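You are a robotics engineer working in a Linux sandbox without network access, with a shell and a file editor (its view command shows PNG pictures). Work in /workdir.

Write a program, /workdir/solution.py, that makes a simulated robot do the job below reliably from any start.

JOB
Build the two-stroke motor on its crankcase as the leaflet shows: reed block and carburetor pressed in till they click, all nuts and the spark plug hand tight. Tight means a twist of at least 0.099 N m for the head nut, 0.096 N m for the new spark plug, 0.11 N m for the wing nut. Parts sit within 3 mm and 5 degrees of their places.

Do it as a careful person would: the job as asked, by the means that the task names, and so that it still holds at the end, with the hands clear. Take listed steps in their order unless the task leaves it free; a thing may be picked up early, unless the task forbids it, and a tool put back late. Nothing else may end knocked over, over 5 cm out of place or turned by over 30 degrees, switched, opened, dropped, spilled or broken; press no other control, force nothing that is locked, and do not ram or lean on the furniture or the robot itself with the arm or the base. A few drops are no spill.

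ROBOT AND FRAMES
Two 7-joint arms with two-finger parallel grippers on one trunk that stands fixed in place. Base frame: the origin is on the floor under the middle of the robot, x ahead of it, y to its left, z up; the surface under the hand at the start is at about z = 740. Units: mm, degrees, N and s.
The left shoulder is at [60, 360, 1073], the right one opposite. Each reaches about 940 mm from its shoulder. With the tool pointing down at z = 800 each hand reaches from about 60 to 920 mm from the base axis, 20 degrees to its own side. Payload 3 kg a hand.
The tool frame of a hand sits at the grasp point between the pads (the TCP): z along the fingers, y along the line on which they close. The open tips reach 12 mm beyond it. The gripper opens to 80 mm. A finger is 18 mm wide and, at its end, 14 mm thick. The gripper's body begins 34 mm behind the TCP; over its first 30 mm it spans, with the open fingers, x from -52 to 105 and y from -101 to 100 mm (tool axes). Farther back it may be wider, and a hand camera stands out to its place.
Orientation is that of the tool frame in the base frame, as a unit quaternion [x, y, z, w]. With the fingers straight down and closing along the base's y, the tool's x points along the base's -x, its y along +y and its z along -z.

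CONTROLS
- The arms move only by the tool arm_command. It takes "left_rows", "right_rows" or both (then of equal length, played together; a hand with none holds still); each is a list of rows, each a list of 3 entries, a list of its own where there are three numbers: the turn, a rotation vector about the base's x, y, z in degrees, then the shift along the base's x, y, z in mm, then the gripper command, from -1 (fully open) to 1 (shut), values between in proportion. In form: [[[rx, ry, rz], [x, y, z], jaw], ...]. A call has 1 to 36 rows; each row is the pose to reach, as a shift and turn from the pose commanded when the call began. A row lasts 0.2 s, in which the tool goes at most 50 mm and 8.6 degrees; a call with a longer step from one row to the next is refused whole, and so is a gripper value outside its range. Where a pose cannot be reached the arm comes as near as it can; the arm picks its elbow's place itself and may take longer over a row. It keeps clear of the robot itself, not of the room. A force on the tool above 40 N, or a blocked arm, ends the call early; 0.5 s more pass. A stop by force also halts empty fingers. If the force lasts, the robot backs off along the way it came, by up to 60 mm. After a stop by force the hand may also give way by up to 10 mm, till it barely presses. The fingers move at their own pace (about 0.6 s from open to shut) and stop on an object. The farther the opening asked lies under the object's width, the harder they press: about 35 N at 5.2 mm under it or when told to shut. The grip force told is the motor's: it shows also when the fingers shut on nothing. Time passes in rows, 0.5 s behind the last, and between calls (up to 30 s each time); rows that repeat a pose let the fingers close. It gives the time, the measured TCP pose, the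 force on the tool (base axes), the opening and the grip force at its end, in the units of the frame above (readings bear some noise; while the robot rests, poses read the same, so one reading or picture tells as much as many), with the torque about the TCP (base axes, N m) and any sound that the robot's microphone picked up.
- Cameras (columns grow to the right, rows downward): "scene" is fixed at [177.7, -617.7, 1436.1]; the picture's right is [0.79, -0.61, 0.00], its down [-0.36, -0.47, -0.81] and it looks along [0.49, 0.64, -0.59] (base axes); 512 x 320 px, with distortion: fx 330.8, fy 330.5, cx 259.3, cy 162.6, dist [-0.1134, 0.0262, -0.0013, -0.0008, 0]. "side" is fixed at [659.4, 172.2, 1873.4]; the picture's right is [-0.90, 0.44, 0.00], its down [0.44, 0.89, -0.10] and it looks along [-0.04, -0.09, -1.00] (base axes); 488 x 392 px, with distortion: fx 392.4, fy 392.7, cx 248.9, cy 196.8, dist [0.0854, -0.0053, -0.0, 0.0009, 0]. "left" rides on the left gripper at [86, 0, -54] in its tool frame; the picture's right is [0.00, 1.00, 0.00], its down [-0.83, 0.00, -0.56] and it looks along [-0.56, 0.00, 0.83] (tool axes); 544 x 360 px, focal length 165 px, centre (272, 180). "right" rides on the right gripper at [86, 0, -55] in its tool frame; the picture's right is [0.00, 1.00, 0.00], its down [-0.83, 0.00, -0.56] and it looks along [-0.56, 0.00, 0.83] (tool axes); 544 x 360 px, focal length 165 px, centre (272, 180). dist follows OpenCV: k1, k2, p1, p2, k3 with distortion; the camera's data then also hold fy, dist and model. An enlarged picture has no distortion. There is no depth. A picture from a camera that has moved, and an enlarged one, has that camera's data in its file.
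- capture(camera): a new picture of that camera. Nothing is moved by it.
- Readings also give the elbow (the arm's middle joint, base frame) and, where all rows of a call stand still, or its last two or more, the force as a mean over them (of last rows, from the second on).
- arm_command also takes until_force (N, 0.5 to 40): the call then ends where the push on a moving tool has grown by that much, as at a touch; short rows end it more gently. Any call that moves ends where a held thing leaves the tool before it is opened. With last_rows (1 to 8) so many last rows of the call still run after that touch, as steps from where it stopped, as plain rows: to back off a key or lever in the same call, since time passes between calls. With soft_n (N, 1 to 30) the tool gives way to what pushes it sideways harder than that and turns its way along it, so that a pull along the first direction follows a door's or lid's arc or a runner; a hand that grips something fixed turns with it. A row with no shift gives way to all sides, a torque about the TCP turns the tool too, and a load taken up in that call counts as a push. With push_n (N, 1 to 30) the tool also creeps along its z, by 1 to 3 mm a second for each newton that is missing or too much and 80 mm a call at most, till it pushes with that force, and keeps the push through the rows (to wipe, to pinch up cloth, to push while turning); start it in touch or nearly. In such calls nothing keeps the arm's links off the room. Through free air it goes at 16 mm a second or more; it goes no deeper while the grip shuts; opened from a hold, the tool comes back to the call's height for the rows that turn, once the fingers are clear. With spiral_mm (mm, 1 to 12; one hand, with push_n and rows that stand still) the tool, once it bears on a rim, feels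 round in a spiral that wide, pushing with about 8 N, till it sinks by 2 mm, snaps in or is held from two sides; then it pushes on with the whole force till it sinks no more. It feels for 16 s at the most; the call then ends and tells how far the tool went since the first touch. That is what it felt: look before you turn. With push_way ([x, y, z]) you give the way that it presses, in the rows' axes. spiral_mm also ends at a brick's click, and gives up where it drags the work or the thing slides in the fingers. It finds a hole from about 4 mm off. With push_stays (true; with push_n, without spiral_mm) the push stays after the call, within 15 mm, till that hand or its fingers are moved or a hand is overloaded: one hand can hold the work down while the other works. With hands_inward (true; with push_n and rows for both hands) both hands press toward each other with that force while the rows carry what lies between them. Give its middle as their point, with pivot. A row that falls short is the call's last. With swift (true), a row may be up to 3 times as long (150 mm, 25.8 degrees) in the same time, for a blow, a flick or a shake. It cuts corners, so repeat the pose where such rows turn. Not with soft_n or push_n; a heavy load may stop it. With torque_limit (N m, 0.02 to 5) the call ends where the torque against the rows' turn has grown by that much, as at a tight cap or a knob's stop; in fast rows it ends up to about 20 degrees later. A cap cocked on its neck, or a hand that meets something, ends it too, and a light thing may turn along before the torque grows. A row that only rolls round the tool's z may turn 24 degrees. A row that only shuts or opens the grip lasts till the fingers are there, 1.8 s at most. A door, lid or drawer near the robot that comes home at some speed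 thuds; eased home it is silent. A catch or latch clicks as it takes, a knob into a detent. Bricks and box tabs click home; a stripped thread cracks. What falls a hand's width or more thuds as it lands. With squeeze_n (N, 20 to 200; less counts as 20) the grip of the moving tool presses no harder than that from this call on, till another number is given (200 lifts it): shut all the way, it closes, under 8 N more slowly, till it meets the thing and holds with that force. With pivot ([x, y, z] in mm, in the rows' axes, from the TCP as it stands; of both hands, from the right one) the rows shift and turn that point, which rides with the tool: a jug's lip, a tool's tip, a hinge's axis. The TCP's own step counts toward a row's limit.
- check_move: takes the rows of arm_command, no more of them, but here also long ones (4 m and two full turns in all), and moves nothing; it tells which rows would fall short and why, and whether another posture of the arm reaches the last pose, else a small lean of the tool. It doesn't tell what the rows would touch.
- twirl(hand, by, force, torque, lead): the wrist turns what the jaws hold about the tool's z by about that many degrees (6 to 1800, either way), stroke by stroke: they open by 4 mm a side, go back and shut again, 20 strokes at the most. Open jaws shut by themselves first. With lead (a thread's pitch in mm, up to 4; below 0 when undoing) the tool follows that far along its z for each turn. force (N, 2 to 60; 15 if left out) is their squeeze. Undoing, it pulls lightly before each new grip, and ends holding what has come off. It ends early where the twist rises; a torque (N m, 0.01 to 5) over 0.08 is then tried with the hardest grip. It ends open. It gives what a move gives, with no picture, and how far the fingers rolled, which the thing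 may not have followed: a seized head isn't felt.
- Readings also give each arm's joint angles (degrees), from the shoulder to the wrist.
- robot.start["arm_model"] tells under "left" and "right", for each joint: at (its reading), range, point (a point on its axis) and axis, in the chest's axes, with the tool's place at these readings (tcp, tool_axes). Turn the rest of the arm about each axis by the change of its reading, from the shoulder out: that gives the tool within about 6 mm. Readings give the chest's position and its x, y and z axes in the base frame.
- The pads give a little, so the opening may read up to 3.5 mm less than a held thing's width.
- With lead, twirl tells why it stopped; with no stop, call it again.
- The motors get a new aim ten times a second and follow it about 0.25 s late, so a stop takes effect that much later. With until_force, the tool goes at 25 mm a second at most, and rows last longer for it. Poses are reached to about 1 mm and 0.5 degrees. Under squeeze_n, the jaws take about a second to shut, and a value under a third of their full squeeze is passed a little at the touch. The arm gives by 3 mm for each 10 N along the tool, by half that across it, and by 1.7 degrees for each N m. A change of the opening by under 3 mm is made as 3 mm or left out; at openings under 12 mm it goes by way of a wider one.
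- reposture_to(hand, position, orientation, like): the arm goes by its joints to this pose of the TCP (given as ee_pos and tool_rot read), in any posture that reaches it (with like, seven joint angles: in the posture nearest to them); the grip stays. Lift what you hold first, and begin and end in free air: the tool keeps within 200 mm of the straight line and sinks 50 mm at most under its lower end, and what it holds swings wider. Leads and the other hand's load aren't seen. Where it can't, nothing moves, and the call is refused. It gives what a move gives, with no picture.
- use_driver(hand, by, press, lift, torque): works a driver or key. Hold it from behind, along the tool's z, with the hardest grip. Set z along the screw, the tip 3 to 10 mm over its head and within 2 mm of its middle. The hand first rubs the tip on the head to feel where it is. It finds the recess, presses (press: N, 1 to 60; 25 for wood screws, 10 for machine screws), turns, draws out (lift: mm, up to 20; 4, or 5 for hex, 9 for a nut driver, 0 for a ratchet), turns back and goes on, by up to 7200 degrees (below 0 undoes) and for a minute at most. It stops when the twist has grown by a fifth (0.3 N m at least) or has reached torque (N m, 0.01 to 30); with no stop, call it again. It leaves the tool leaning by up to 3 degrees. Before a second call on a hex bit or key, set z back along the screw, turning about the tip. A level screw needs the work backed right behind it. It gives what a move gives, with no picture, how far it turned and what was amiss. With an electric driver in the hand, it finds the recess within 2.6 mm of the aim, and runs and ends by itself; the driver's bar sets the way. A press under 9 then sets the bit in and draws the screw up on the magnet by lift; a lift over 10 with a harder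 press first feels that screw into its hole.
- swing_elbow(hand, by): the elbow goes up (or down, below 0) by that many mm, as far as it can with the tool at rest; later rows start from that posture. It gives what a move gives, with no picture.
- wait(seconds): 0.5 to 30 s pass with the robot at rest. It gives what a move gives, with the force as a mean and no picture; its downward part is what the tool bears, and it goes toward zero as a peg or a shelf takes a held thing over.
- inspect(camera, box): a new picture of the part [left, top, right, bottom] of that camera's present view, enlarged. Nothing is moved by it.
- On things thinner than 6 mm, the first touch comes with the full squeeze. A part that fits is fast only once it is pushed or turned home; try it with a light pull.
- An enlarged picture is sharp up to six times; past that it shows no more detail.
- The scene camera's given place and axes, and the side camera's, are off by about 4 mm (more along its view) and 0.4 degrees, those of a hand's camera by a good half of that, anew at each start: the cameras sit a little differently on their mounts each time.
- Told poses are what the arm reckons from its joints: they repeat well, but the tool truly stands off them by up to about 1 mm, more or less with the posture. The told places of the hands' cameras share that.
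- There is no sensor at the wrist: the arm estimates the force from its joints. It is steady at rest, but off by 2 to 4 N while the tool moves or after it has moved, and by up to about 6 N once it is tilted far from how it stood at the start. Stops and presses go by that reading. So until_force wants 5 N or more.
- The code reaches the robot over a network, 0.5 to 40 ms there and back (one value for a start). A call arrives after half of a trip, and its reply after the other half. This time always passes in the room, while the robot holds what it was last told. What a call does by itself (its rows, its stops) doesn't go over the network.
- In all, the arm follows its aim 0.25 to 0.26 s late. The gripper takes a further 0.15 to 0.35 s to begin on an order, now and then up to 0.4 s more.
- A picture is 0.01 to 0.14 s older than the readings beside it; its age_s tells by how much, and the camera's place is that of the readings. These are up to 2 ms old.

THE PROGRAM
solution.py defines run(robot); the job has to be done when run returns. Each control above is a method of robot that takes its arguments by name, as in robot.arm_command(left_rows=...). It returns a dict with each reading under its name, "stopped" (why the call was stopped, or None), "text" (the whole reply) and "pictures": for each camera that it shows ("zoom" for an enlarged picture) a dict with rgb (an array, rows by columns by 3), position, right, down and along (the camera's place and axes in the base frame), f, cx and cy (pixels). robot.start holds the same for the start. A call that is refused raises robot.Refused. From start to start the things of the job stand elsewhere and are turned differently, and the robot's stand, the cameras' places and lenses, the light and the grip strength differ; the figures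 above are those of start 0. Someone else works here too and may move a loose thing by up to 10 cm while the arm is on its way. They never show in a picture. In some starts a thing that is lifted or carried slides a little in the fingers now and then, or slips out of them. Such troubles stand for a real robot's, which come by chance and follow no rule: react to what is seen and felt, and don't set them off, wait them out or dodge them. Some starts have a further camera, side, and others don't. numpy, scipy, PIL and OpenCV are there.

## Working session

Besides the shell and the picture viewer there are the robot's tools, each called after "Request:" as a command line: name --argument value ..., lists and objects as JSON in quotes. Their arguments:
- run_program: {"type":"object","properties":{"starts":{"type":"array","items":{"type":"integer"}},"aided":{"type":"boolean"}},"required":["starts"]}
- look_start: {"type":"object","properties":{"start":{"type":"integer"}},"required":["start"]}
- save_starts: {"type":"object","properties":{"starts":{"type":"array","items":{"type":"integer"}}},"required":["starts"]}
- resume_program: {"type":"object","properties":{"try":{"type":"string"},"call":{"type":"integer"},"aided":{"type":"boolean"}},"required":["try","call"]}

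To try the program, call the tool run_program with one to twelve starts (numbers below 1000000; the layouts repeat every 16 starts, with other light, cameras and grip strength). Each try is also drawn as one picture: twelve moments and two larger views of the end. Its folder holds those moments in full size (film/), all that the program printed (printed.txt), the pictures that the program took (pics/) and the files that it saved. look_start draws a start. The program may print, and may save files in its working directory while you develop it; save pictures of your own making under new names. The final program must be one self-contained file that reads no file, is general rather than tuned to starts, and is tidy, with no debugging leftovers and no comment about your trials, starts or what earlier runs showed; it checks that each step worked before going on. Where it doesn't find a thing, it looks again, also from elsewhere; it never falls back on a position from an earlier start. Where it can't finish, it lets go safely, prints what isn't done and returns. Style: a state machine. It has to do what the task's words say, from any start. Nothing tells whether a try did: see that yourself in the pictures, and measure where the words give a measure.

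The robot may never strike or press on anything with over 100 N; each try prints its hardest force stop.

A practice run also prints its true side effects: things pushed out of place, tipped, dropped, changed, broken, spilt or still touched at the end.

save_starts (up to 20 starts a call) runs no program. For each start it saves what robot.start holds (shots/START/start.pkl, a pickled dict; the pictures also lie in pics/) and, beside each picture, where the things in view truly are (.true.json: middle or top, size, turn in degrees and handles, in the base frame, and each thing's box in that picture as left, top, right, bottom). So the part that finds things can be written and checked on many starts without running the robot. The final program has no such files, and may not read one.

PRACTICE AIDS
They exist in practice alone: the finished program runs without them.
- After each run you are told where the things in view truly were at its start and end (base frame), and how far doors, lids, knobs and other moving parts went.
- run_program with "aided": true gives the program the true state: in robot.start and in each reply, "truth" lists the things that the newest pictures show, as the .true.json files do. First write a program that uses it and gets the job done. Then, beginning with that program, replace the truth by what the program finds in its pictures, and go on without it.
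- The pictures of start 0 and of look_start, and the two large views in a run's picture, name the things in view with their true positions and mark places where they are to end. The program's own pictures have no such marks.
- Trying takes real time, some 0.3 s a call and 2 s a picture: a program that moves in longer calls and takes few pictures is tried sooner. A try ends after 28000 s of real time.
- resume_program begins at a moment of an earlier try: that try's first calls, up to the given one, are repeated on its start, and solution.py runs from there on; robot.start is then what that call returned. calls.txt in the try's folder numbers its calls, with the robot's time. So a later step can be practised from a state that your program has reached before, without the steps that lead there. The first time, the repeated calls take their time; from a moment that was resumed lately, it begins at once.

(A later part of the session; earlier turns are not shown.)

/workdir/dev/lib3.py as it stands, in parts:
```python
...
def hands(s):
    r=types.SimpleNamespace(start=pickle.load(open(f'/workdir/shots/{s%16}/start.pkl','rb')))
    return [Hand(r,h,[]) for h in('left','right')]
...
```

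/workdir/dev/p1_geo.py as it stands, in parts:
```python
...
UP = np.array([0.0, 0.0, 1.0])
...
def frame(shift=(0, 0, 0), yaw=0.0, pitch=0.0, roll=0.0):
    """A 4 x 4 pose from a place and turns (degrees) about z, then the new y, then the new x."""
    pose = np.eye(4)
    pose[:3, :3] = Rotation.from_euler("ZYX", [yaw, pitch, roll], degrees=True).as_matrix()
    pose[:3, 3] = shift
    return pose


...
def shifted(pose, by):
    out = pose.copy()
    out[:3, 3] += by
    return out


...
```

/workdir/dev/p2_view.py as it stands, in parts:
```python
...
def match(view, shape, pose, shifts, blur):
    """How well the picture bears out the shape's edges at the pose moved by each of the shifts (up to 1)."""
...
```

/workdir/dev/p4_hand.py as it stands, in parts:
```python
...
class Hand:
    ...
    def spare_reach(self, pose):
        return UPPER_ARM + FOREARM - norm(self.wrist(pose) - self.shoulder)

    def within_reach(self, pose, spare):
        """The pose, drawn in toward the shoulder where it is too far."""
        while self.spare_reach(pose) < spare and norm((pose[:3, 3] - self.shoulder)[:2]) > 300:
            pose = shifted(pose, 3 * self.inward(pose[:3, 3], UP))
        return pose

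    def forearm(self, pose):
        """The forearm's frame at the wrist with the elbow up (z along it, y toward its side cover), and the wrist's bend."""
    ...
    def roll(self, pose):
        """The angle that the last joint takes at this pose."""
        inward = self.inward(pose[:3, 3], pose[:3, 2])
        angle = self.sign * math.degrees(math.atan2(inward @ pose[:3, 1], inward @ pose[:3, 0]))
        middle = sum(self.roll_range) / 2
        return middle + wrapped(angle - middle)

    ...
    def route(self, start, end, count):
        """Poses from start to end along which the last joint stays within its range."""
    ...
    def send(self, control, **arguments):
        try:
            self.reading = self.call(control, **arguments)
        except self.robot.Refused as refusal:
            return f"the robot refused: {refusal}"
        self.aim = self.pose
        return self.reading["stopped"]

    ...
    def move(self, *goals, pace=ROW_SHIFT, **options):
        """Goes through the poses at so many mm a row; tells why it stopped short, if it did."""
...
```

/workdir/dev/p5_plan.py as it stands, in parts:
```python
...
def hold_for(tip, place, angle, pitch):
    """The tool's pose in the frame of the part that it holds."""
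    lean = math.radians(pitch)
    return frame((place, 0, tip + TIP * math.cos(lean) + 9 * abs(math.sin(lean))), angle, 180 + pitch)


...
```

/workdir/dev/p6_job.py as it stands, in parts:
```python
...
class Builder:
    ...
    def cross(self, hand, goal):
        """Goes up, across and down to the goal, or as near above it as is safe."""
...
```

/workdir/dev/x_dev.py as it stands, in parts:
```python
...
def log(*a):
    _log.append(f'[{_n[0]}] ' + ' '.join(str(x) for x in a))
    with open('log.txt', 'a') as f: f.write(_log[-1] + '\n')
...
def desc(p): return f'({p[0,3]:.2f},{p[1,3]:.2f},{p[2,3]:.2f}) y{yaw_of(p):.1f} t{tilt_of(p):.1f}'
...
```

```bash
cd /workdir/dev; cat p2_view.py; cat x_dev.py build.py; cat lib3.py e3.py e4.py ed.py; cat lg.sh rl.sh
```

```text
# ---------------------------------------------------------------- pictures

class View:
    """A hand camera's picture, its corrected pose and the edge fields that shapes are matched against."""

    def __init__(self, picture, correction, offset=0.0):
        axes = np.column_stack([picture["right"], picture["down"], picture["along"]])
        self.told = np.eye(4)
        self.told[:3, :3] = Rotation.from_matrix(axes).as_matrix()
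        self.told[:3, 3] = np.asarray(picture["position"]) - offset
        self.pose = self.told @ correction
        self.focal = float(picture["f"])
        self.centre = np.array([picture["cx"], picture["cy"]], float) - 0.5
        self.rgb = np.asarray(picture["rgb"], np.float32)[..., :3]
        self.size = np.array(self.rgb.shape[1::-1])
        self.blockers = []
        mix = np.array([[0.3, 0.5, 0.2], [1.2, -1.2, 0.0], [0.6, 0.6, -1.2]], np.float32)
        self.tones = cv2.GaussianBlur(np.log(self.rgb + 25) @ mix.T, (0, 0), 0.8)
        self.tones[..., 1:] = cv2.GaussianBlur(self.tones[..., 1:], (0, 0), 0.8)
        self.grain = float(np.median(np.linalg.norm(self.tones[:, 2:] - self.tones[:, :-2], axis=-1))) / 2 + 0.001
        self.fields = {}

    @property
    def eye(self):
        return self.pose[:3, 3]

    def project(self, points):
        local = apply(inverse(self.pose), points)
        return self.centre + self.focal * local[..., :2] / np.maximum(local[..., 2:], 1.0)

    def frames(self, points, border=4):
        pixels = self.project(points)
        return np.all((pixels > border) & (pixels < self.size - 1 - border), axis=-1)

    def unhidden(self, points, solids=()):
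        seen = np.ones(len(points), bool)
        for solid in itertools.chain(solids, self.blockers):
            if seen.any():
                seen[seen] = ~solid.hides(points[seen], self.eye)
        return seen

    def facing(self, edges):
        return edges[np.sum(edges[:, 6:9] * (self.eye - edges[:, :3]), axis=1) >= 0]

    def seen(self, shape, pose, framed=True):
        """The shape's edge samples that this view can show, and their share of those that face it."""
        edges = self.facing(moved_edges(shape.edges, pose))
        points = self.outline(edges)[0]
        keep = self.frames(points) if framed else np.ones(len(points), bool)
        keep[keep] = self.unhidden(points[keep], shape.placed(pose))
        return edges[keep], keep.mean()

    def outline(self, edges):
        """Where edge samples lie as seen from here: places, pixels and the edges' normals in the picture."""
        points, tangents, radius = edges[:, :3], edges[:, 3:6], edges[:, 9:]
        side = np.cross(tangents, points - self.eye)
        share = np.minimum(np.abs(radius) / np.maximum(np.linalg.norm(side, axis=1, keepdims=True), 1e-6), 0.9)
        toward = unit(np.cross(tangents, side))
        points = points + radius * np.sqrt(1 - share ** 2) * unit(side) + np.abs(radius) * share * toward
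        pixels = self.project(points)
        along = unit(self.project(points + 0.1 * tangents) - pixels)
        return points, pixels, np.column_stack([-along[:, 1], along[:, 0]])

    def field(self, blur):
        """Per pixel, how clearly an edge runs there and which way, as a complex number of the doubled angle."""
        if blur not in self.fields:
            self.fields[blur] = edge_field(self.tones, blur)
        return self.fields[blur]

    def colour(self, points):
        return sample(self.rgb, self.project(points)[None])[0]

    def nearest_edges(self, pixels, normals, reach):
        """For each sample the offset along its normal to the likeliest edge, and that edge's weight."""
        steps = np.arange(-2 * reach - 1.5, 2 * reach + 1.6, 0.5)
        along = np.column_stack([normals[:, 1], -normals[:, 0]])
        spots = pixels[:, None] + steps[None, :, None] * normals[:, None]
        profile = sum(sample(self.tones, spots + side * along[:, None]) for side in (-2, -1, 0, 1, 2)) / 5
        slope = np.linalg.norm(profile[:, 2:] - profile[:, :-2], axis=-1)
        before, middle, after = slope[:, :-2], slope[:, 1:-1], slope[:, 2:]
        peaks = np.where((middle >= before) & (middle > after), middle, 0)
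        best = np.argmax(np.sqrt(peaks) * np.exp(-0.5 * (steps[2:-2] / reach) ** 2), axis=1)
        a, b, c, peak = (values[np.arange(len(best)), best] for values in (before, middle, after, peaks))
        offset = steps[2:-2][best] + 0.25 * np.clip((a - c) / np.minimum(a - 2 * b + c, -1e-9), -2, 2)
        return offset, peak ** 2 / (peak ** 2 + (2.5 * self.grain + 0.004) ** 2)


def sample(image, pixels):
    pixels = np.clip(pixels, -1e4, 1e4).astype(np.float32)
    return cv2.remap(image, pixels[..., 0], pixels[..., 1], cv2.INTER_LINEAR, borderMode=cv2.BORDER_REPLICATE)


def edge_field(tones, blur):
    smooth = cv2.GaussianBlur(tones, (0, 0), 0.6 * blur)
    dx = cv2.Sobel(smooth, cv2.CV_32F, 1, 0, scale=0.125)
    dy = cv2.Sobel(smooth, cv2.CV_32F, 0, 1, scale=0.125)
    parts = np.stack([(dx * dx - dy * dy).sum(-1), (2 * dx * dy).sum(-1), (dx * dx + dy * dy).sum(-1)], -1)
    parts = cv2.GaussianBlur(parts, (0, 0), 0.6 * blur)
    floor = 6 * float(np.percentile(parts[..., 2], 35)) + (0.012 / blur) ** 2
    around = cv2.GaussianBlur(parts[..., 2], (0, 0), 2.5 * blur)
    return parts[..., :2] / (parts[..., 2:] + 0.35 * around[..., None] + floor)


def doubled(normals):
    return np.stack([normals[..., 0] ** 2 - normals[..., 1] ** 2, 2 * normals[..., 0] * normals[..., 1]], -1)


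# ---------------------------------------------------------------- matching shapes to pictures

def match(view, shape, pose, shifts, blur):
    """How well the picture bears out the shape's edges at the pose moved by each of the shifts (up to 1)."""
    edges, share = view.seen(shape, pose, framed=False)
    scores = np.zeros(len(shifts))
    if len(edges) < 8:
        return scores
    points, _, normals = view.outline(edges)
    local = apply(inverse(view.pose), points).astype(np.float32)
    moves = (shifts @ view.pose[:3, :3]).astype(np.float32)
    wanted, field = doubled(normals).astype(np.float32), view.field(blur)

    def total(chosen, samples):
        x, y, z = (moves[chosen, None, axis] + local[None, samples, axis] for axis in range(3))
        scale = np.float32(view.focal) / np.maximum(z, 1)
        found = cv2.remap(field, x * scale + np.float32(view.centre[0]), y * scale + np.float32(view.centre[1]),
                          cv2.INTER_LINEAR)
        return found.reshape(len(found), -1) @ wanted[samples].ravel()

    chosen = np.arange(len(shifts))
    if len(shifts) > 400:
        chosen = np.argsort(-total(chosen, slice(0, None, max(1, len(edges) // 22))))[:200]
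    scores[chosen] = total(chosen, slice(None)) / len(edges)
    return scores * min(1.0, share / shape.usual_share)


def blur_for(view, place, step):
    pixels = step * view.focal / max(apply(inverse(view.pose), place)[2], 30.0)
    return min((1.2, 1.7, 2.4, 3.4, 4.8, 6.8), key=lambda blur: abs(math.log(blur / (0.7 * pixels))))


def grid(step, *spans):
    """Shifts at a spacing of `step` within the spans (low, high) along x, y and z."""
    marks = [np.arange(math.ceil(low / step), math.floor(high / step) + 1) * step for low, high in spans]
    return np.stack(np.meshgrid(*marks), -1).reshape(-1, 3).astype(float)


def square(step, half):
    return grid(step, (-half, half), (-half, half), (0, 0))


def turned(pose, yaw):
    return nudged(pose, np.array([0, 0, 0, 0, 0, math.radians(yaw)]))


def yaw_steps(shape, step, span=360.0):
    count = math.ceil(min(span, shape.period) / math.degrees(1.3 * step / shape.radius))
    return (np.arange(count) - count // 2) * min(span, shape.period) / count if shape.period else [0.0]


def peaks(view, shape, pose, half, step, span=360.0, count=1, ground=None):
    """The best matching poses within a square about the pose, level or raised by the ground, as (score, pose)."""
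    shifts, yaws = square(step, half), yaw_steps(shape, step, span)
    if ground:
        shifts[:, 2] = ground.rise(pose[:3, 3] + shifts)
    blur = blur_for(view, pose[:3, 3], step)
    scores = np.array([match(view, shape, turned(pose, yaw), shifts, blur) for yaw in yaws])
    best, found = scores.max(0), []
    for _ in range(count):
        index = int(np.argmax(best))
        found.append((best[index], shifted(turned(pose, yaws[np.argmax(scores[:, index])]), shifts[index])))
        best = np.where(np.linalg.norm(shifts - shifts[index], axis=1) < max(0.5 * shape.radius, 6), -1, best)
    return found


def edge_equations(view, shape, pose, reach):
    """Linear equations that tie small changes of the shape's pose and of the camera's to the edges found."""
    edges, _ = view.seen(shape, pose)
    if len(edges) < 6:
        return np.zeros((0, 12)), np.zeros(0), np.zeros(0)
    points, pixels, normals = view.outline(edges)
    offsets, weights = view.nearest_edges(pixels, normals, reach)
    local = apply(inverse(view.pose), points)
    by_local = np.column_stack([normals, -np.sum(normals * local[:, :2], axis=1) / local[:, 2]])
    by_local *= view.focal / local[:, 2:]
    by_outer = by_local @ view.pose[:3, :3].T
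    rows = np.hstack([by_outer, np.cross(points - pose[:3, 3], by_outer), -by_local, -np.cross(local, by_local)])
    return rows, offsets, weights


def solve_robustly(rows, offsets, weights, stiffness, slack, scale):
    """Least squares that plays stray edges down, with springs that pull the unknowns toward `slack`."""
    step = np.zeros(len(slack))
    for _ in range(6):
        trust = weights / (1 + ((offsets - rows @ step) / scale) ** 2)
        weighted = rows.T * trust
        step = np.linalg.solve(weighted @ rows + np.diag(stiffness), weighted @ offsets + stiffness * slack)
    return step


def springs(spread):
    return 1 / np.r_[spread[:3], np.radians(spread[3:])] ** 2


def pose_error(pose, goal):
    return np.r_[goal[:3, 3] - pose[:3, 3], np.radians(turn_between(pose, goal))]


def fit(views, shape, pose, spread, reaches=(5, 4, 3, 2, 1.5), expected=None, axes=np.eye(4)):
    """The pose at which the shape's edges lie on the pictures'; spread tells how far each of the six
    coordinates (mm, degrees, along the given axes) may stray from the expected pose."""
    expected = pose if expected is None else expected
    basis = np.kron(np.eye(2), axes[:3, :3])
    for reach in reaches:
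        rows, offsets, weights = map(np.concatenate, zip(*(edge_equations(view, shape, pose, reach) for view in views)))
        slack = pose_error(pose, expected) @ basis
        step = solve_robustly(rows[:, :6] @ basis, offsets, weights, springs(spread), slack, max(reach / 2.5, 0.6))
        pose = nudged(pose, basis @ step)
    return pose


def clarity(view, shape, pose, evenly=False):
    """How well one view bears out a fitted pose, up to 1; None where it shows too little of the shape.
    Evenly, the edges across the main direction count as much as those along it."""
    edges, share = view.seen(shape, pose)
    if share < 0.6 * shape.usual_share or len(edges) < 12:
        return None
    _, pixels, normals = view.outline(edges)
    ways = doubled(normals)
    fits = np.sum(sample(view.field(1.2), pixels[None])[0] * ways, axis=1)
    along = ways @ ways.mean(0) > 0
    weights = np.where(along, np.sum(~along) + 1, np.sum(along)) if evenly else None
    return float(np.average(fits, weights=weights))


def track(view, shape, poses, shifts, step, spread, axes):
    """The shape's pose near the first of the poses, searched for at each of them moved by each of the shifts
    (along the axes), and how clearly the view shows it there."""
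    shape, shifts = shape.as_shown(view, poses[0]), shifts @ axes[:3, :3].T
    blur = blur_for(view, poses[0][:3, 3], step)
    scores = np.array([match(view, shape, pose, shifts, blur) - 0.003 * norm(turn_between(poses[0], pose)) for pose in poses])
    scores -= 0.004 * np.linalg.norm(shifts, axis=1)
    starts = [shifted(poses[index], shifts[np.argmax(scores[index])]) for index in np.argsort(-scores.max(1))[:3]]
    found = [fit([view], shape, pose, spread, (2.5 * blur, 1.5 * blur, 4, 3, 2), poses[0], axes) for pose in starts + poses[:1]]
    return max(((pose, clarity(view, shape, pose) or 0.0) for pose in found),
               key=lambda seen: seen[1] - 0.006 * norm((seen[0] - poses[0])[:3, 3]))


def calibrate(views, shape, pose):
    """The camera's offset on its mount and the shape's pose that make views from all round agree."""
    correction, strays = np.eye(4), np.zeros((len(views), 3))
    stiffness = np.r_[springs(np.array([50, 50, 50, 0.05, 0.05, 20])), 4 * springs(np.array([2.5] * 3 + [0.25] * 3)),
                      np.full(strays.size, 4 / 0.15 ** 2)]
    for reach in (10, 8, 6, 4, 3, 2, 1.5, 1.5):
        blocks = []
        for index, view in enumerate(views):
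            rows, offsets, weights = edge_equations(view, shape, pose, reach)
            own = np.zeros((len(rows), strays.size))
            own[:, 3 * index:3 * index + 3] = -rows[:, :3]
            blocks.append((np.hstack([rows, own]), offsets, weights))
        slack = np.r_[np.zeros(3), np.cross(pose[:3, 2], UP), pose_error(correction, np.eye(4)), -strays.ravel()]
        step = solve_robustly(*map(np.concatenate, zip(*blocks)), stiffness, slack, max(reach / 2.5, 0.6))
        pose, correction = nudged(pose, step[:6]), correction @ nudged(np.eye(4), step[6:12])
        strays += step[12:].reshape(-1, 3)
        for view, stray in zip(views, strays):
            view.pose = shifted(view.told @ correction, stray)
    return correction, pose


# ================================================================ dev hooks
import pickle, time, sys, base64, zlib, builtins, traceback
np.set_printoptions(precision=2, suppress=True, linewidth=200)
_log = []
_n = [0]
def log(*a):
    _log.append(f'[{_n[0]}] ' + ' '.join(str(x) for x in a))
    with open('log.txt', 'a') as f: f.write(_log[-1] + '\n')
def note(*a): log('  NOTE', *[round(x, 2) if isinstance(x, float) else x for x in a])
def print(*a):
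    log('PRINT', *a); builtins.print(f'[{_n[0]}]', *a)
def desc(p): return f'({p[0,3]:.2f},{p[1,3]:.2f},{p[2,3]:.2f}) y{yaw_of(p):.1f} t{tilt_of(p):.1f}'
class Proxy:
    def __init__(s, r): s.r = r; s.start = r.start; s.Refused = r.Refused; s.truth = None
    def __getattr__(s, name):
        def call(**kw):
            r = getattr(s.r, name)(**kw); _n[0] += 1
            if r.get('truth'): s.truth = r['truth']
            if name == 'inspect' and 'heard' in r['text']: log('    inspect', re.findall('heard:.*', r['text']))
            if name != 'inspect':
                side = 'left' if 'left_rows' in kw or kw.get('hand') == 'left' else 'right'
                opts = {k: v for k, v in kw.items() if not k.endswith('rows') and k != 'hand'}
                extra = [l for l in r['text'].split('\n') if not l.startswith(('left', 'right', 'time', 'chest'))]
                if side + '_ee_pos' in r:
                    log('   ', name[:5], side[0], len(kw.get(side + '_rows', ())), opts or '', r[side + '_ee_pos'], 'F', r[side + '_wrist_force'], 'M', r[side + '_moment'], 'gap', r[side + '_finger_gap'], r[side + '_finger_force'], 't', r['time'], ' '.join(extra)[:400])
< truncated lines 295-299 >
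..., k in enumerate(FALLEN)}
def kname(k): return next(n for n, v in KINDS.items() if v is k)
def sname(shape): return next((k for k, v in SHAPES.items() if v is shape), '?')
def keep(v): return dict(rgb=v.rgb.astype(np.uint8), pose=v.pose, f=v.focal, centre=v.centre, blockers=[(s.half, s.corner, s.pose) for s in v.blockers])
_fit = fit
_k = [0]
def show(views, shape, pose, out, who):
    cl = [round(clarity(v, shape, out) or 0, 2) for v in views]
    _k[0] += 1
    log('  fit', _k[0], who, sname(shape), desc(out), 'moved', np.r_[(out - pose)[:3, 3], turn_between(pose, out)], cl)
    v = views[-1]
    if v.size[0] <= 1100:
        im = np.ascontiguousarray(v.rgb[:, :, ::-1].astype(np.uint8))
        e, _ = v.seen(shape, out)
        for q in v.outline(e)[1]: cv2.circle(im, tuple(np.round(q * 16).astype(int)), 14, (0, 255, 0), -1, cv2.LINE_AA, 4)
        cv2.imwrite(f'f{_k[0]:03d}_{_n[0]}_{who[:6]}.jpg', im)
def fit(views, shape, pose, spread, *a, **kw):
    out = _fit(views, shape, pose, spread, *a, **kw)
    who = sys._getframe(1).f_code.co_name
    if who not in ('sightings', '<listcomp>', 'track', '<genexpr>'): show(views, shape, pose, out, who)
    return out
_track = track
def track(view, shape, poses, *a, **kw):
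    out = _track(view, shape, poses, *a, **kw)
    show([view], shape, poses[0], out[0], sys._getframe(1).f_code.co_name)
    return out
QUIET = False
_look = Hand.look
def look(self, *a, **kw):
    v = _look(self, *a, **kw)
    with open('views.pkl', 'ab') as f:
        d = keep(v); d['jpg'] = cv2.imencode('.jpg', d.pop('rgb')[:, :, ::-1], [1, 97, cv2.IMWRITE_JPEG_SAMPLING_FACTOR, cv2.IMWRITE_JPEG_SAMPLING_FACTOR_444])[1].tobytes(); pickle.dump((_n[0], self.side, v.tool, self.gap, d), f)
    return v
Hand.look = look
def dump(b):
    th = lambda L: [(kname(t.kind), t.pose) for t in L]
    d = dict(n=_n[0], engine=[b.engine[h] for h in b.hands], fixtures={sname(s): p for s, p in b.fixtures.items()}, loose=th(b.loose), fitted=th(b.fitted), surveys=b.surveys, sounds=b.sounds,
             hands=[(h.correction, h.asked_gap, h.offset, h.mount) for h in b.hands])
    pickle.dump(d, open(f'state_{_n[0]}.pkl', 'wb'))
def restore(robot, d):
    first = pickle.loads(zlib.decompress(base64.b64decode(FIRST)))
    for s in ('left', 'right'): first['pictures'][s]['rgb'] = np.zeros((360, 544, 3), np.uint8)
    now = robot.start; robot.start = first
    b = Builder(robot); _n[0] = d['n']
    now = robot.r.wait(seconds=0.5); _n[0] += 1
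    for h, e, c in zip(b.hands, d['engine'], d['hands']): h.reading = now; h.aim = h.pose; h.correction, h.asked_gap, h.offset, h.mount = c; b.engine[h] = e
    b.fixtures = {SHAPES[k]: p for k, p in d['fixtures'].items()}
    b.loose = [Thing(KINDS[k], p) for k, p in d['loose']]; b.fitted = [Thing(KINDS[k], p) for k, p in d['fitted']]; b.surveys = d['surveys']
    b.sounds[:] = d.get('sounds', ['snap'] * sum(t.kind.finish == 'press' for t in b.fitted))
    for h in b.hands: h.calibrated = True
    return b
def _wrap(name):
    f = getattr(Builder, name)
    def g(self):
        if name == 'choose':
            dump(self)
            if len(self.fitted) >= STOP_AT: return None
        log(name.upper(), (self.step[0].name if len(self.fitted) < len(STEPS) else ''), len(self.fitted))
        if name == 'recover':
            for cam in ('scene', (self.plan.hand.side if self.plan else 'right')): self.hands[0].robot.capture(camera=cam); tr(self, self.step[0].name.split()[-1][:5])
        nm = self.step[0].name.split()[-1][:5]
        r = f(self)
        if name == 'choose' and self.plan:
            p = self.plan; log('  plan', p.hand.side, round(p.cost), desc(p.thing.pose), 'hold', desc(p.hold @ frame(pitch=180)), 'rock', p.rock, 'yaw', p.yaw, 'rel', round(p.release, 1), 'spot', p.spot is not None and desc(p.spot), kname(p.thing.kind), '->', kname(p.becomes), p.grip.width, 'grounded' * int(p.grounded), 'makeshift' * p.grip.makeshift)
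        if name == 'verify': tr(self, nm)
        if name == 'survey': log('  found', len(self.loose), [(t.kind.name, t.pose[:2, 3].round()) for t in self.loose] if len(self.loose) != len(STEPS) - len(self.fitted) else '')
        return r
    g.__name__ = name
    setattr(Builder, name, g)
for _name in STATES.split(): _wrap(_name)
_run = run
def run(robot):
    robot = Proxy(robot); t = time.time()
    try:
        if STATE is None:
            d = {k: v for k, v in robot.start.items() if k not in ('pictures', 'truth')}
            d['pictures'] = {s: {k: v for k, v in robot.start['pictures'][s].items() if k != 'rgb'} for s in ('left', 'right')}
            pickle.dump(d, open('first.pkl', 'wb'))
            _run(robot)
        else:
            open('first.pkl', 'wb').write(zlib.decompress(base64.b64decode(FIRST)))
            b = restore(robot, pickle.loads(zlib.decompress(base64.b64decode(STATE))))
            Builder.__init__ = lambda self, r: self.__dict__.update(b.__dict__)
            Builder.find_crankcase = EXPERIMENT if 'EXPERIMENT' in globals() else lambda self: self.choose
            _run(robot)
    except Exception:
        print(traceback.format_exc()[-900:])
    log('END', round(time.time() - t))
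def tr(self,*names):
    t=self.hands[0].robot.truth or []
    log('TRUTH',*[(x['name'],x['centre'],x['yaw'],x['tilt'],x['foot_top_z']) for x in t if any(n in x['name'] for n in names)])
def TT(self,hand):
    tr(self,'wing','carb','reed','cover')
import sys, glob, base64, zlib, re
# build.py final | dev [stop_at] [state.pkl] [experiment.py]
parts=['p1_geo','p2_view','p3_shapes','p3b_parts','p4_hand','p5_plan','p5b_find','p6_job']
src=''.join(open(f'/workdir/dev/{p}.py').read() for p in parts)
if sys.argv[1]=='final':
    src=''.join(l for l in src.splitlines(True) if not l.lstrip().startswith(('note(','TT(')))
else:
    stop=int(sys.argv[2]) if len(sys.argv)>2 else 99
    job=open('/workdir/dev/p6_job.py').read()
    states=sorted(set(re.findall(r'(?:return|else|state =) self\.(\w+)(?=\s*(?:$|if ))',job,re.M))&set(re.findall(r'def (\w+)\(self\)',job))-{'step'})
    src+=f'\nSTOP_AT={stop}\nSTATES={" ".join(states)!r}\n'
    enc=lambda f:base64.b64encode(zlib.compress(open(f,'rb').read())).decode()
    if len(sys.argv)>3 and sys.argv[3]!="-":
        src+=f'STATE={enc(sys.argv[3])!r}\nFIRST={enc(sys.argv[3].rsplit("/",1)[0]+"/first.pkl")!r}\n'
    else: src+='STATE=None\n'
    src+=open('/workdir/dev/x_dev.py').read()
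    if len(sys.argv)>4: src+=open(sys.argv[4]).read()
open('/workdir/solution.py','w').write(src); compile(src,'s','exec'); print(len(src.split('\n')),'lines')
import sys, types
sys.path.insert(0,'/workdir/dev')
exec(open('/workdir/dev/lib2.py').read())
for f in ('p3b_parts','p5_plan','p5b_find'): exec(open(f'/workdir/dev/{f}.py').read())
def hands(s):
    r=types.SimpleNamespace(start=pickle.load(open(f'/workdir/shots/{s%16}/start.pkl','rb')))
    return [Hand(r,h,[]) for h in('left','right')]
def load_views(run):
    f=open(f'{run}/views.pkl','rb'); L={}
    while True:
        try: n,side,pose,gap,d=pickle.load(f)
        except EOFError: break
        L[n]=(side,pose,gap,d)
    return L
def mkview(d,run=None):
    if 'jpg' in d: rgb=cv2.imdecode(np.frombuffer(d['jpg'],np.uint8),1)[:,:,::-1]
    else:
        best=min(glob.glob(run+'/pics/*zoom.json'),key=lambda f:(lambda j:norm(np.array(j['position'])-d['pose'][:3,3])+abs(j['f']-d['f'])+abs(j['cx']-.5-d['centre'][0]))(json.load(open(f))))
        rgb=cv2.imread(best[:-4]+'png')[:,:,::-1]
    P=d['pose']; v=unkeep(dict(rgb=rgb,position=P[:3,3],right=P[:3,0],down=P[:3,1],along=P[:3,2],f=d['f'],cx=d['centre'][0]+.5,cy=d['centre'][1]+.5,blockers=d['blockers']))
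    return v
import re
def fits(run):
    out=[]
    for l in open(f'{run}/log.txt'):
        m=re.match(r'\[(\d+)\]\s+fit (\d+) (\w+) (\w+) \(([^)]*)\) y(\S+) t(\S+)',l)
        if m: out.append((int(m[1]),m[3],m[4],frame([float(x) for x in m[5].split(',')],float(m[6]))))
    return out
def overlay(v,S,p,sc=1.0,col=(0,255,0),flip=True):
    im=np.ascontiguousarray(v.rgb[:,:,::-1].astype(np.uint8)); im=cv2.resize(im,None,fx=sc,fy=sc,interpolation=cv2.INTER_CUBIC)
    e,_=v.seen(S,p)
    for q in v.outline(e)[1]: cv2.circle(im,tuple(np.round(((q+.5)*sc-.5)*16).astype(int)),18,col,-1,cv2.LINE_AA,4)
    return im[::-1,::-1].copy() if flip else im
def tile(ims,cols,out='/tmp/a.png'):
    h=max(i.shape[0] for i in ims); w=max(i.shape[1] for i in ims)
    ims=[cv2.copyMakeBorder(i,0,h-i.shape[0],0,w-i.shape[1],0) for i in ims]
    while len(ims)%cols: ims.append(np.zeros_like(ims[0]))
    cv2.imwrite(out,np.vstack([np.hstack(ims[i:i+cols]) for i in range(0,len(ims),cols)]))
def desc(p): return f'({p[0,3]:.2f},{p[1,3]:.2f},{p[2,3]:.2f}) y{yaw_of(p):.1f} t{tilt_of(p):.1f}'
np.set_printoptions(precision=2,suppress=True,linewidth=200)
exec(open('/workdir/dev/p6_job.py').read())
KN={k.name:k for k,_ in STEPS}|{f'F{i}':k for i,k in enumerate(FALLEN)}; SH={k:v for k,v in list(globals().items()) if isinstance(v,Shape)}
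def builder(run,n):
    d=pickle.load(open(f'/workdir/runs/{run}/state_{n}.pkl','rb')); first=pickle.load(open(f'/workdir/runs/{run}/first.pkl','rb'))
    for s in ('left', 'right'): first['pictures'][s]['rgb'] = np.zeros((360, 544, 3), np.uint8)
    b=Builder(types.SimpleNamespace(start=first))
    for h,e in zip(b.hands,d['engine']): b.engine[h]=e
    b.fixtures={SH[k]:p for k,p in d['fixtures'].items()}; b.loose=[Thing(KN[k],p) for k,p in d['loose']]; b.fitted=[Thing(KN[k],p) for k,p in d['fitted']]
    return b

MODE='A'
_all=list(STEPS); MAX_SETBACKS=3
if MODE=='A':
    _first=[0,1,2,3,4,5,8,9,12]; STOP_AT=9; DROPS={'base gasket':1,'head gasket':1,'cylinder':0.0,'cylinder head':0.0,'washer':1,'head nut':1,'spark plug':1}
else:
    _first=[13,14,15,16,17,18]; STOP_AT=6; DROPS={'reed block':1,'carburetor':1,'filter dish':1,'pleated filter':0.5,'filter cover':1,'wing nut':1}
STEPS[:]=[_all[i] for i in _first]+[s for i,s in enumerate(_all) if i not in _first]
_carry=Builder.carry; _dropped=set(); _rng=[]
def carry(self):
    plan=self.plan; hand=plan.hand; name=plan.thing.kind.part.name
    if not _rng: _rng.append(np.random.default_rng(int(abs(self.engine[hand][0,3])*1000)))
    rng=_rng[0]
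    if len(self.fitted) not in _dropped and plan.spot is None:
        _dropped.add(len(self.fitted))
        if rng.random()<DROPS.get(name,0):
            goal=self.target(35+plan.thing.kind.entry); start=hand.pose
            dist=norm((goal-start)[:2,3]); share=rng.uniform(0.15,max(0.2,1-60/dist))
            top=shifted(start,(goal-start)[2,3]*UP)
            mid=hand.route(top,goal,100)[int(share*100)]
            self.travel(hand,mid)
            v=unit((goal-start)[:3,3]*(1,1,0))
            hand.asked_gap=80; hand.command([np.r_[v*6*k,0,0,0] for k in range(1,5)]); hand.set_gap(0)
            hand.send('wait',seconds=1); hand.robot.capture(camera=hand.side)
            log('FORCED DROP',name,hand.pose[:3,3]); tr(self,name.split()[-1][:5])
            self.setbacks-=1
            raise Setback('dropped on purpose')
    return _carry(self)
carry.__name__='carry'
Builder.carry=carry
def give_up(self):
    kind=self.step[0]; log('SKIPPED',kind.name)
    if self.plan:
        h=self.plan.hand; self.held=None; h.move(h.within_reach(shifted(h.pose,60*UP),4)); h.set_gap(80)
        if self.plan.thing in self.loose and self.plan.thing.kind.part is kind: self.loose.remove(self.plan.thing)
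    if kind in (BARREL,CYLINDER_HEAD,REED_BLOCK,CARB): return self.finish
    self.lost.pop(kind,None); self.fitted.append(Thing(kind,frame(self.step[1]))); self.stages=self.setbacks=self.searches=0; self.failed_plans=[]
    return self.choose
Builder.give_up=give_up
_tighten=Builder.tighten
Builder.run_down=lambda self: None

def stage(self,*names):
    for n in names:
        r=getattr(self,n)()
    return r
def bare_spot(self,thing,skip=0,border=35):
    h0=self.hands[0]; terrain=self.terrain(h0,self.others(thing)); E=self.engine[h0]; bench=self.bench(h0)
    places=[np.array([E[0,3]-back,y,bench]) for back in range(110,201,15) for y in range(-400,401,20)]
    places.sort(key=lambda p:max(norm((p-h.shoulder)[:2]) for h in self.hands))
    patch=square(8,thing.kind.shape.radius+border)+UP
    return [p for p in places if terrain.headroom(p+patch)[-1]>0][skip], terrain
def plan_to(self,thing,becomes,release=None):
    p,terrain=bare_spot(self,thing); spot=shifted(frame(p,yaw_of(self.engine[self.hands[0]])),-becomes.foot*UP)
    plans=[replace(q,spot=spot) for h in self.hands for q in plans_for(h,thing,terrain,becomes,spot,ALL_ROUND,release or (0,12),True)]
    self.plan=q=self.cheapest(plans)
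    log('PLAN',q.hand.side,round(q.cost),'hold',desc(q.hold@frame(pitch=180)),'grounded',q.grounded,'rel',q.release)
def EXPERIMENT(self):
    for name in ('base gasket','washer'):
        thing=next(t for t in self.loose if t.kind.name==name); nm=name.split()[-1]
        try:
            plan_to(self,thing,thing.kind); stage(self,'approach','grip','carry','set_down'); self.hands[0].robot.capture(camera=self.plan.hand.side); tr(self,nm)
        except Setback as why: log('FAILED first',why); break
        for k in range(3):
            try:
                plan_to(self,thing,thing.kind); stage(self,'approach','grip'); tr(self,nm); log('LIFTED',self.plan.hand.gap); stage(self,'carry','set_down')
            except Setback as why:
                log('FAILED',why); tr(self,nm); self.held=None; h=self.plan.hand; h.set_gap(self.plan.grip.open_gap); h.move(shifted(h.pose,50*UP))
    return None
def sub(p,a,b):
    p='/workdir/dev/'+p+'.py'; s=open(p).read(); assert s.count(a)==1,(p,a,s.count(a)); open(p,'w').write(s.replace(a,b))
def cut(p,a,b,new):
    """replace from the start of a up to (not including) b"""
    p='/workdir/dev/'+p+'.py'; s=open(p).read(); assert s.count(a)==1,(p,a,s.count(a)); i=s.index(a); j=s.index(b,i+1) if b else len(s); open(p,'w').write(s[:i]+new+s[j:])
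#!/bin/bash
# lg.sh run [from] [to] [all]
awk -v a=${2:-0} -v b=${3:-99999} -v all=${4:-0} '{n=substr($1,2)+0; if(n>=a&&n<=b&&(all||$0!~/arm_c/||$0~/stopped|heard/)) print}' runs/$1/log.txt | grep -v -E '^\[[0-9]+\] (APPROACH|GRIP|CARRY|INSERT|RELEASE|VERIFY|FIND|CALIB)' | sed -E 's/ +/ /g; s/; the commanded pose is now the measured one//; s/(\[ |\[)/[/g' | cut -c1-${W:-230}
#!/bin/bash
# rl.sh run from to : recovery log
awk -v a=$2 -v b=$3 '{n=substr($1,2)+0; if(n>=a&&n<=b) print}' runs/$1/log.txt | grep -E "FORCED|NOTE stray|NOTE before|NOTE held|NOTE verify| plan |PRINT|fit [0-9]+ (approach|grip)|SKIPPED|stopped|SURVEY|NOTE first|NOTE spiral|squeeze_n" | grep -v "as much as was asked" | sed -E 's/ +/ /g; s/; the commanded pose is now the measured one//; s/(\[ |\[)/[/g; s/np.float64//g; s/ t0.0//g; s/ F \[.*\] gap/ gap/' | cut -c1-${W:-200}
```

```bash
cd /workdir/dev; sed -n 296,310p p6_job.py; sed -n 26,34p x_dev.py | cut -c1-250; cat t22.py; ls /workdir/runs | tail -12; cd ..; dev/lg.sh 051_start9 860 885 1 | cut -c1-220
```

```text
    def search(self):
        """Looks round the place where a part was lost, each time from elsewhere, and then closely at what it finds."""
        part = self.missing()[0]
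        place = self.lost[part]
        hand = min(self.hands, key=lambda hand: norm(place - hand.shoulder))
        hand.asked_gap = FULL_GAP
        for roll in SEARCH_ROLLS:
            over = place + (*SURVEY_SHIFTS[self.searches % len(SURVEY_SHIFTS)], 260)
            finds = self.strays(hand, part, [hand.leaning(over, 0, roll)], place, 120 if self.searches < 2 else 240)
            self.searches += 1
            for find in sort_out(finds, [part] * 3):
                middle = find.pose[:3, 3]
                poses = [hand.leaning(middle + 110 * UP, 0, roll) for roll in sorted(SEARCH_ROLLS)]
                close = self.strays(hand, part, poses, middle, find.kind.shape.radius + 12)
                if side + '_ee_pos' in r:
                    log('   ', name[:5], side[0], len(kw.get(side + '_rows', ())), opts or '', r[side + '_ee_pos'], 'F', r[side + '_wrist_force'], 'M', r[side + '_moment'], 'gap', r[side + '_finger_gap'], r[side + '_finger_force'], 't', r['time'], ' 
            return r
        return call
SHAPES = {k: v for k, v in list(globals().items()) if isinstance(v, Shape)}
KINDS = {k.name: k for k, _ in STEPS} | {f'F{i}': k for i, k in enumerate(FALLEN)}
SHAPES |= {f'F{i}': k.shape for i, k in enumerate(FALLEN)}
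def kname(k): return next(n for n, v in KINDS.items() if v is k)
def sname(shape): return next((k for k, v in SHAPES.items() if v is shape), '?')
# t22.py run state part views(list or a-b) x y half [joint]
exec(open('/workdir/dev/lib3.py').read())
run=sys.argv[1]; L=load_views('/workdir/runs/'+run); b=builder(run,int(sys.argv[2])); h=b.hands[0]; part=KN[sys.argv[3]]
g=b.terrain(h,b.loose); mid=np.array([float(sys.argv[5]),float(sys.argv[6])]); half=float(sys.argv[7]); ims=[]
ns=[n for a in sys.argv[4].split(',') for n in L if int(a.split('-')[0])<=n<=int(a.split('-')[-1])]
for group in ([ns] if len(sys.argv)>8 else [[n] for n in ns]):
    vs=[mkview(L[n][3]) for n in group]
    for v in vs: v.blockers+=b.motor_solids(h)
    t=time.time(); seen=strays_seen(vs,(mid-half,mid+half),b.bench(h),part,g); seen.sort(key=lambda x:-x[0])
    print(group,round(time.time()-t),[(round(float(c),2),[k for k,q in KN.items() if q is th.kind][0][:4],desc(th.pose)) for c,th in seen[:3]])
    for c,th in seen[:1]:
      for v in vs:
        im=overlay(v,th.kind.shape,th.pose,1.5,flip=False); px=v.project(th.pose[:3,3])*1.5
        im=cv2.getRectSubPix(im,(300,300),tuple(map(float,px))); cv2.putText(im,f'{group} {c:.2f}',(5,20),0,.6,(0,0,255),2); ims.append(im)
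if ims: tile(ims,5,'/tmp/a.png')
048_start2
048_start6
048_start9
049_start0
050_start0
050_start2
050_start6
050_start9
051_start0
051_start2
051_start6
051_start9
[860] twirl l 0 {'by': 1800, 'force': 15, 'torque': 0.16, 'lead': 1.0} [715.6, 107.4, 918.3] F [0.1, 1.4, -0.9] M [-0.2, 0.02, 0.14] gap 24.4 0.0 t 1537.6 stops so far: 4, the hardest at 40 N fingers rolled: 1120.0 strok
[861] twirl l 0 {'by': 1800, 'force': 15, 'torque': 0.16, 'lead': 1.0} [715.8, 107.3, 915.9] F [-0.7, 0.5, -0.6] M [-0.2, -0.02, 0.15] gap 23.5 0.0 t 1598.1 stops so far: 4, the hardest at 40 N fingers rolled: 900.0 stro
[862] twirl l 0 {'by': 1800, 'force': 15, 'torque': 0.16, 'lead': 1.0} [715.1, 106.7, 916.0] F [-0.8, -0.4, -0.3] M [-0.08, -0.03, 0.14] gap 21.6 0.1 t 1621.6 stops so far: 4, the hardest at 40 N fingers rolled: 111.0 st
[863] twirl l 0 {'by': 1800, 'force': 15, 'torque': 0.16, 'lead': 1.0} [715.2, 106.8, 916.0] F [-0.6, 0.3, -0.8] M [-0.07, -0.09, 0.24] gap 21.6 0.0 t 1633.4 stops so far: 4, the hardest at 40 N fingers rolled: 2.0 strok
[864] arm_c l 1 [715.2, 106.8, 916.0] F [-0.6, 0.3, -0.8] M [-0.07, -0.09, 0.24] gap 24.8 0.0 t 1634.6 stops so far: 4, the hardest at 40 N
[865] arm_c l 5 [714.9, 107.2, 960.0] F [-0.6, 0.5, -0.6] M [-0.32, -0.11, 0.19] gap 24.8 0.0 t 1636.1 stops so far: 4, the hardest at 40 N
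[866] arm_c l 1 [714.8, 106.7, 960.4] F [-0.5, 0.4, -0.8] M [-0.24, -0.13, 0.12] gap 79.6 0.1 t 1637.4 stops so far: 4, the hardest at 40 N
[867] fit 1724 seen_on_guide NUT (715.45,106.84,901.51) y-59.9 t1.0 moved [-0.18 0.18 -1.13 -0.96 -0.33 15.15] [0.79]
[867] NOTE verify [-0.26 -0.01 -1.13] [-0.84 -0.57 -14.85] 0.79
[867] TRUTH ('head nut', [606.0, 46.0, 747.0], 59.0, 90, [740.0, 753.0]) ('head nut', [715.0, 107.0, 909.0], -90.0, 0, [903.0, 915.0]) ('head nut', [-1155.0, 25.0, 6.0], -117.0, 0, [0.0, 12.0]) ('head nut', [632.0, -186.
[867] CHOOSE spark plug 8
[867] plan right 25 (878.36,-142.61,764.66) y-2.1 t0.0 hold (0.00,0.00,41.18) y180.0 t25.0 rock 0.0 yaw 60 rel 0.0 spot False spark plug -> spark plug 10.9 
[868] arm_c l 22 [390.2, 329.7, 1112.9] F [-0.5, 0.1, -0.6] M [-0.31, -0.03, 0.15] gap 79.6 0.0 t 1672.4 stops so far: 4, the hardest at 40 N
[869] arm_c r 24 [857.5, -149.8, 1111.5] F [-3.8, 0.7, -0.6] M [-0.04, -0.59, 0.23] gap 80.0 0.0 t 1678.0 stops so far: 4, the hardest at 40 N
[870] arm_c r 7 [861.7, -148.1, 1112.6] F [-2.8, 1.0, 0.7] M [0.14, -0.35, 0.17] gap 80.0 0.1 t 1678.8 stops so far: 4, the hardest at 40 N
[870] PRINT spark plug: the arm fell short
[870] RECOVER spark plug 8
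[871] TRUTH ('new spark plug', [878.0, -142.0, 789.0], -92.0, 0, [756.0, 822.0])
[872] TRUTH ('new spark plug', [878.0, -142.0, 789.0], -92.0, 0, [756.0, 822.0])
[873] arm_c r 1 [861.7, -148.6, 1112.6] F [-2.5, 1.4, 0.9] M [0.03, -0.33, 0.15] gap 80.0 0.1 t 1679.6 stops so far: 4, the hardest at 40 N
[874] arm_c r 4 [860.5, -150.6, 1117.8] F [-1.8, -0.8, -0.1] M [0.3, -0.34, 0.15] gap 80.0 0.1 t 1680.3 stops so far: 4, the hardest at 40 N
[874] SURVEY spark plug 8
[875] arm_c r 23 [848.0, -146.0, 1117.3] F [-1.1, 2.0, 0.4] M [0.02, -0.21, 0.02] gap 80.0 0.1 t 1681.7 stops so far: 4, the hardest at 40 N
[875] PRINT spark plug: the arm fell short
[875] RECOVER spark plug 8
[876] TRUTH ('new spark plug', [878.0, -142.0, 789.0], -92.0, 0, [756.0, 822.0])
[877] TRUTH ('new spark plug', [878.0, -142.0, 789.0], -92.0, 0, [756.0, 822.0])
[877] SURVEY spark plug 8
[878] arm_c r 24 [840.7, -143.1, 1117.5] F [-2.2, 0.5, 0.9] M [0.33, -0.36, 0.16] gap 80.0 0.1 t 1683.0 stops so far: 4, the hardest at 40 N
[878] PRINT spark plug: the arm fell short
[878] RECOVER spark plug 8
[879] TRUTH ('new spark plug', [878.0, -142.0, 789.0], -92.0, 0, [756.0, 822.0])
[880] TRUTH ('new spark plug', [878.0, -142.0, 789.0], -92.0, 0, [756.0, 822.0])
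[880] SURVEY spark plug 8
[881] arm_c r 22 [832.2, -141.9, 1117.3] F [-1.0, -0.8, 0.4] M [0.15, -0.2, 0.31] gap 80.0 0.0 t 1684.5 stops so far: 4, the hardest at 40 N
[881] PRINT spark plug: the arm fell short
[881] SKIPPED spark plug
[881] END 1996
```

```bash
cd /workdir; grep -E '^\[(869|870|874|875|878|881)\] +arm' runs/051_start9/log.txt | cut -c1-600; grep -E '^\[(24[0-4])\] +arm' runs/051_start6/log.txt | cut -c1-600; ls runs/051_start9 | grep -v '^f[0-9]' | head -40; sed -n '868,876p' runs/051_start9/calls.txt | cut -c1-300
```

```text
[869]     arm_c r 24  [857.5, -149.8, 1111.5] F [-3.8, 0.7, -0.6] M [-0.04, -0.59, 0.23] gap 80.0 0.0 t 1678.0 stops so far: 4, the hardest at 40 N
[870]     arm_c r 7  [861.7, -148.1, 1112.6] F [-2.8, 1.0, 0.7] M [0.14, -0.35, 0.17] gap 80.0 0.1 t 1678.8 stops so far: 4, the hardest at 40 N
[874]     arm_c r 4  [860.5, -150.6, 1117.8] F [-1.8, -0.8, -0.1] M [0.3, -0.34, 0.15] gap 80.0 0.1 t 1680.3 stops so far: 4, the hardest at 40 N
[875]     arm_c r 23  [848.0, -146.0, 1117.3] F [-1.1, 2.0, 0.4] M [0.02, -0.21, 0.02] gap 80.0 0.1 t 1681.7 stops so far: 4, the hardest at 40 N
[878]     arm_c r 24  [840.7, -143.1, 1117.5] F [-2.2, 0.5, 0.9] M [0.33, -0.36, 0.16] gap 80.0 0.1 t 1683.0 stops so far: 4, the hardest at 40 N
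[881]     arm_c r 22  [832.2, -141.9, 1117.3] F [-1.0, -0.8, 0.4] M [0.15, -0.2, 0.31] gap 80.0 0.0 t 1684.5 stops so far: 4, the hardest at 40 N
[240]     arm_c l 1 {'squeeze_n': 20} [746.9, 298.9, 759.0] F [0.7, 1.0, 1.3] M [0.01, 0.02, 0.18] gap 20.2 19.2 t 497.3 
[241]     arm_c l 5  [747.1, 299.5, 784.2] F [1.8, 1.3, -0.9] M [-0.18, 0.16, 0.03] gap 20.2 19.4 t 498.8 
[243]     arm_c l 28  [529.5, -133.2, 952.3] F [1.7, 1.2, -0.8] M [-0.09, 0.24, -0.17] gap 20.2 19.5 t 505.1 
[244]     arm_c l 2  [528.9, -133.7, 1011.8] F [1.8, -1.4, -1.2] M [0.32, 0.29, 0.04] gap 20.2 18.7 t 506.0 
calls.txt
film
film.png
first.pkl
log.txt
pics
printed.txt
solution.py
state_112.pkl
state_134.pkl
state_152.pkl
state_165.pkl
state_182.pkl
state_205.pkl
state_226.pkl
state_245.pkl
state_256.pkl
state_269.pkl
state_280.pkl
state_311.pkl
state_337.pkl
state_348.pkl
state_374.pkl
state_393.pkl
state_404.pkl
state_426.pkl
state_43.pkl
state_445.pkl
state_508.pkl
state_603.pkl
state_61.pkl
state_709.pkl
state_74.pkl
state_791.pkl
state_808.pkl
state_827.pkl
state_840.pkl
state_867.pkl
state_881.pkl
state_89.pkl
868 1672.4 s arm_command
869 1678.0 s arm_command
870 1678.8 s arm_command
871 1678.8 s capture
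872 1678.9 s capture
873 1679.6 s arm_command
874 1680.3 s arm_command
875 1681.7 s arm_command
876 1681.7 s capture
```

```bash
cd /workdir; cat > /tmp/e5.py <<'EOF'

def EXPERIMENT(self):
    h=self.hands[1]
    def say(tag): log(tag, desc(h.pose), 'spare', round(h.spare_reach(h.pose),1), 'roll', round(h.roll(h.pose)), 'bend', round(h.forearm(h.pose)[1]), h.reading['right_joint angles'], [l for l in h.reading['text'].split('\n') if not re.match(r'(left|right)_|time|chest',l)])
    self.cross(h,h.rest); say('rest')
    thing=frame((878.36,-142.61,764.66),-2.1)
    hold=hold_for(26.5,0,180,25)
    goal=shifted(thing@hold,75*UP)
    log('goal',desc(goal),h.spare_reach(goal),h.roll(goal))
    top=h.within_reach(shifted(goal,(1113-goal[2,3])*UP),4)
    log('top',desc(top),h.spare_reach(top),h.roll(top))
    poses=h.route(h.aim,top,28)
    for k in range(0,28,4):
        r=h.move(*poses[k:k+4]); say(f'k{k} {r}')
    r=h.move(goal); say(f'down {r}')
    r=h.move(h.rest); say(f'rest {r}')
    r=h.send('reposture_to',hand='right',position=h.rest[:3,3].tolist(),orientation=Rotation.from_matrix(h.rest[:3,:3]).as_quat().tolist(),like=self.hands[1].robot.start['right_joint angles']); say(f'repost {r}')
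    log(h.robot.start['arm_model']['right']['range'])
    return None
EOF
python dev/build.py dev 99 runs/048_start0/state_43.pkl /tmp/e5.py; ls runs/048_start0/state_43.pkl
```

```text
2037 lines
runs/048_start0/state_43.pkl
```

Request:
resume_program --try "048_start0" --call 43 --aided true

```text
start 0: the program ran to its end; ended at 91 s after 13 calls; force stops 0; side effects: none; picture: runs/052_start0/film.png
truly, at the start (base frame, mm): base gasket middle [676.0, 365.0, 761.0], turned -98.0 degrees; finned cylinder middle [785.0, 240.0, 766.0], turned -101.0 degrees; head gasket middle [659.0, 246.0, 761.0], turned -98.0 degrees; cylinder head middle [776.0, 393.0, 754.0], turned -99.0 degrees; head washer middle [607.0, 390.0, 760.0], turned -98.0 degrees; head washer middle [599.0, 340.0, 760.0], turned -98.0 degrees; head washer middle [592.0, 291.0, 760.0], turned -98.0 degrees; head washer middle [585.0, 241.0, 760.0], turned -98.0 degrees; filter dish middle [754.0, -153.0, 745.0], turned -104.0 degrees; pleated filter middle [804.0, -238.0, 754.0], turned -108.0 degrees; filter cover middle [721.0, -350.0, 745.0], turned -101.0 degrees; head nut middle [603.0, -137.0, 746.0], turned -53.0 degrees; head nut middle [674.0, -187.0, 746.0], turned -42.0 degrees; head nut middle [648.0, -97.0, 746.0], turned -31.0 degrees; head nut middle [614.0, -288.0, 746.0], turned -33.0 degrees; new spark plug middle [929.0, -164.0, 789.0], turned -106.0 degrees
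truly, at the end (base frame, mm): base gasket middle [676.0, 365.0, 761.0], turned -98.0 degrees; finned cylinder middle [785.0, 240.0, 766.0], turned -101.0 degrees; head gasket middle [659.0, 246.0, 761.0], turned -98.0 degrees; cylinder head middle [776.0, 393.0, 754.0], turned -99.0 degrees; head washer middle [607.0, 390.0, 760.0], turned -98.0 degrees; head washer middle [599.0, 340.0, 760.0], turned -98.0 degrees; head washer middle [592.0, 291.0, 760.0], turned -98.0 degrees; head washer middle [585.0, 241.0, 760.0], turned -98.0 degrees; filter dish middle [754.0, -153.0, 745.0], turned -104.0 degrees; pleated filter middle [804.0, -238.0, 754.0], turned -108.0 degrees; filter cover middle [721.0, -350.0, 745.0], turned -101.0 degrees; head nut middle [603.0, -137.0, 746.0], turned -53.0 degrees; head nut middle [674.0, -187.0, 746.0], turned -42.0 degrees; head nut middle [648.0, -97.0, 746.0], turned -31.0 degrees; head nut middle [614.0, -288.0, 746.0], turned -33.0 degrees; new spark plug middle [929.0, -164.0, 789.0], turned -106.0 degrees
```

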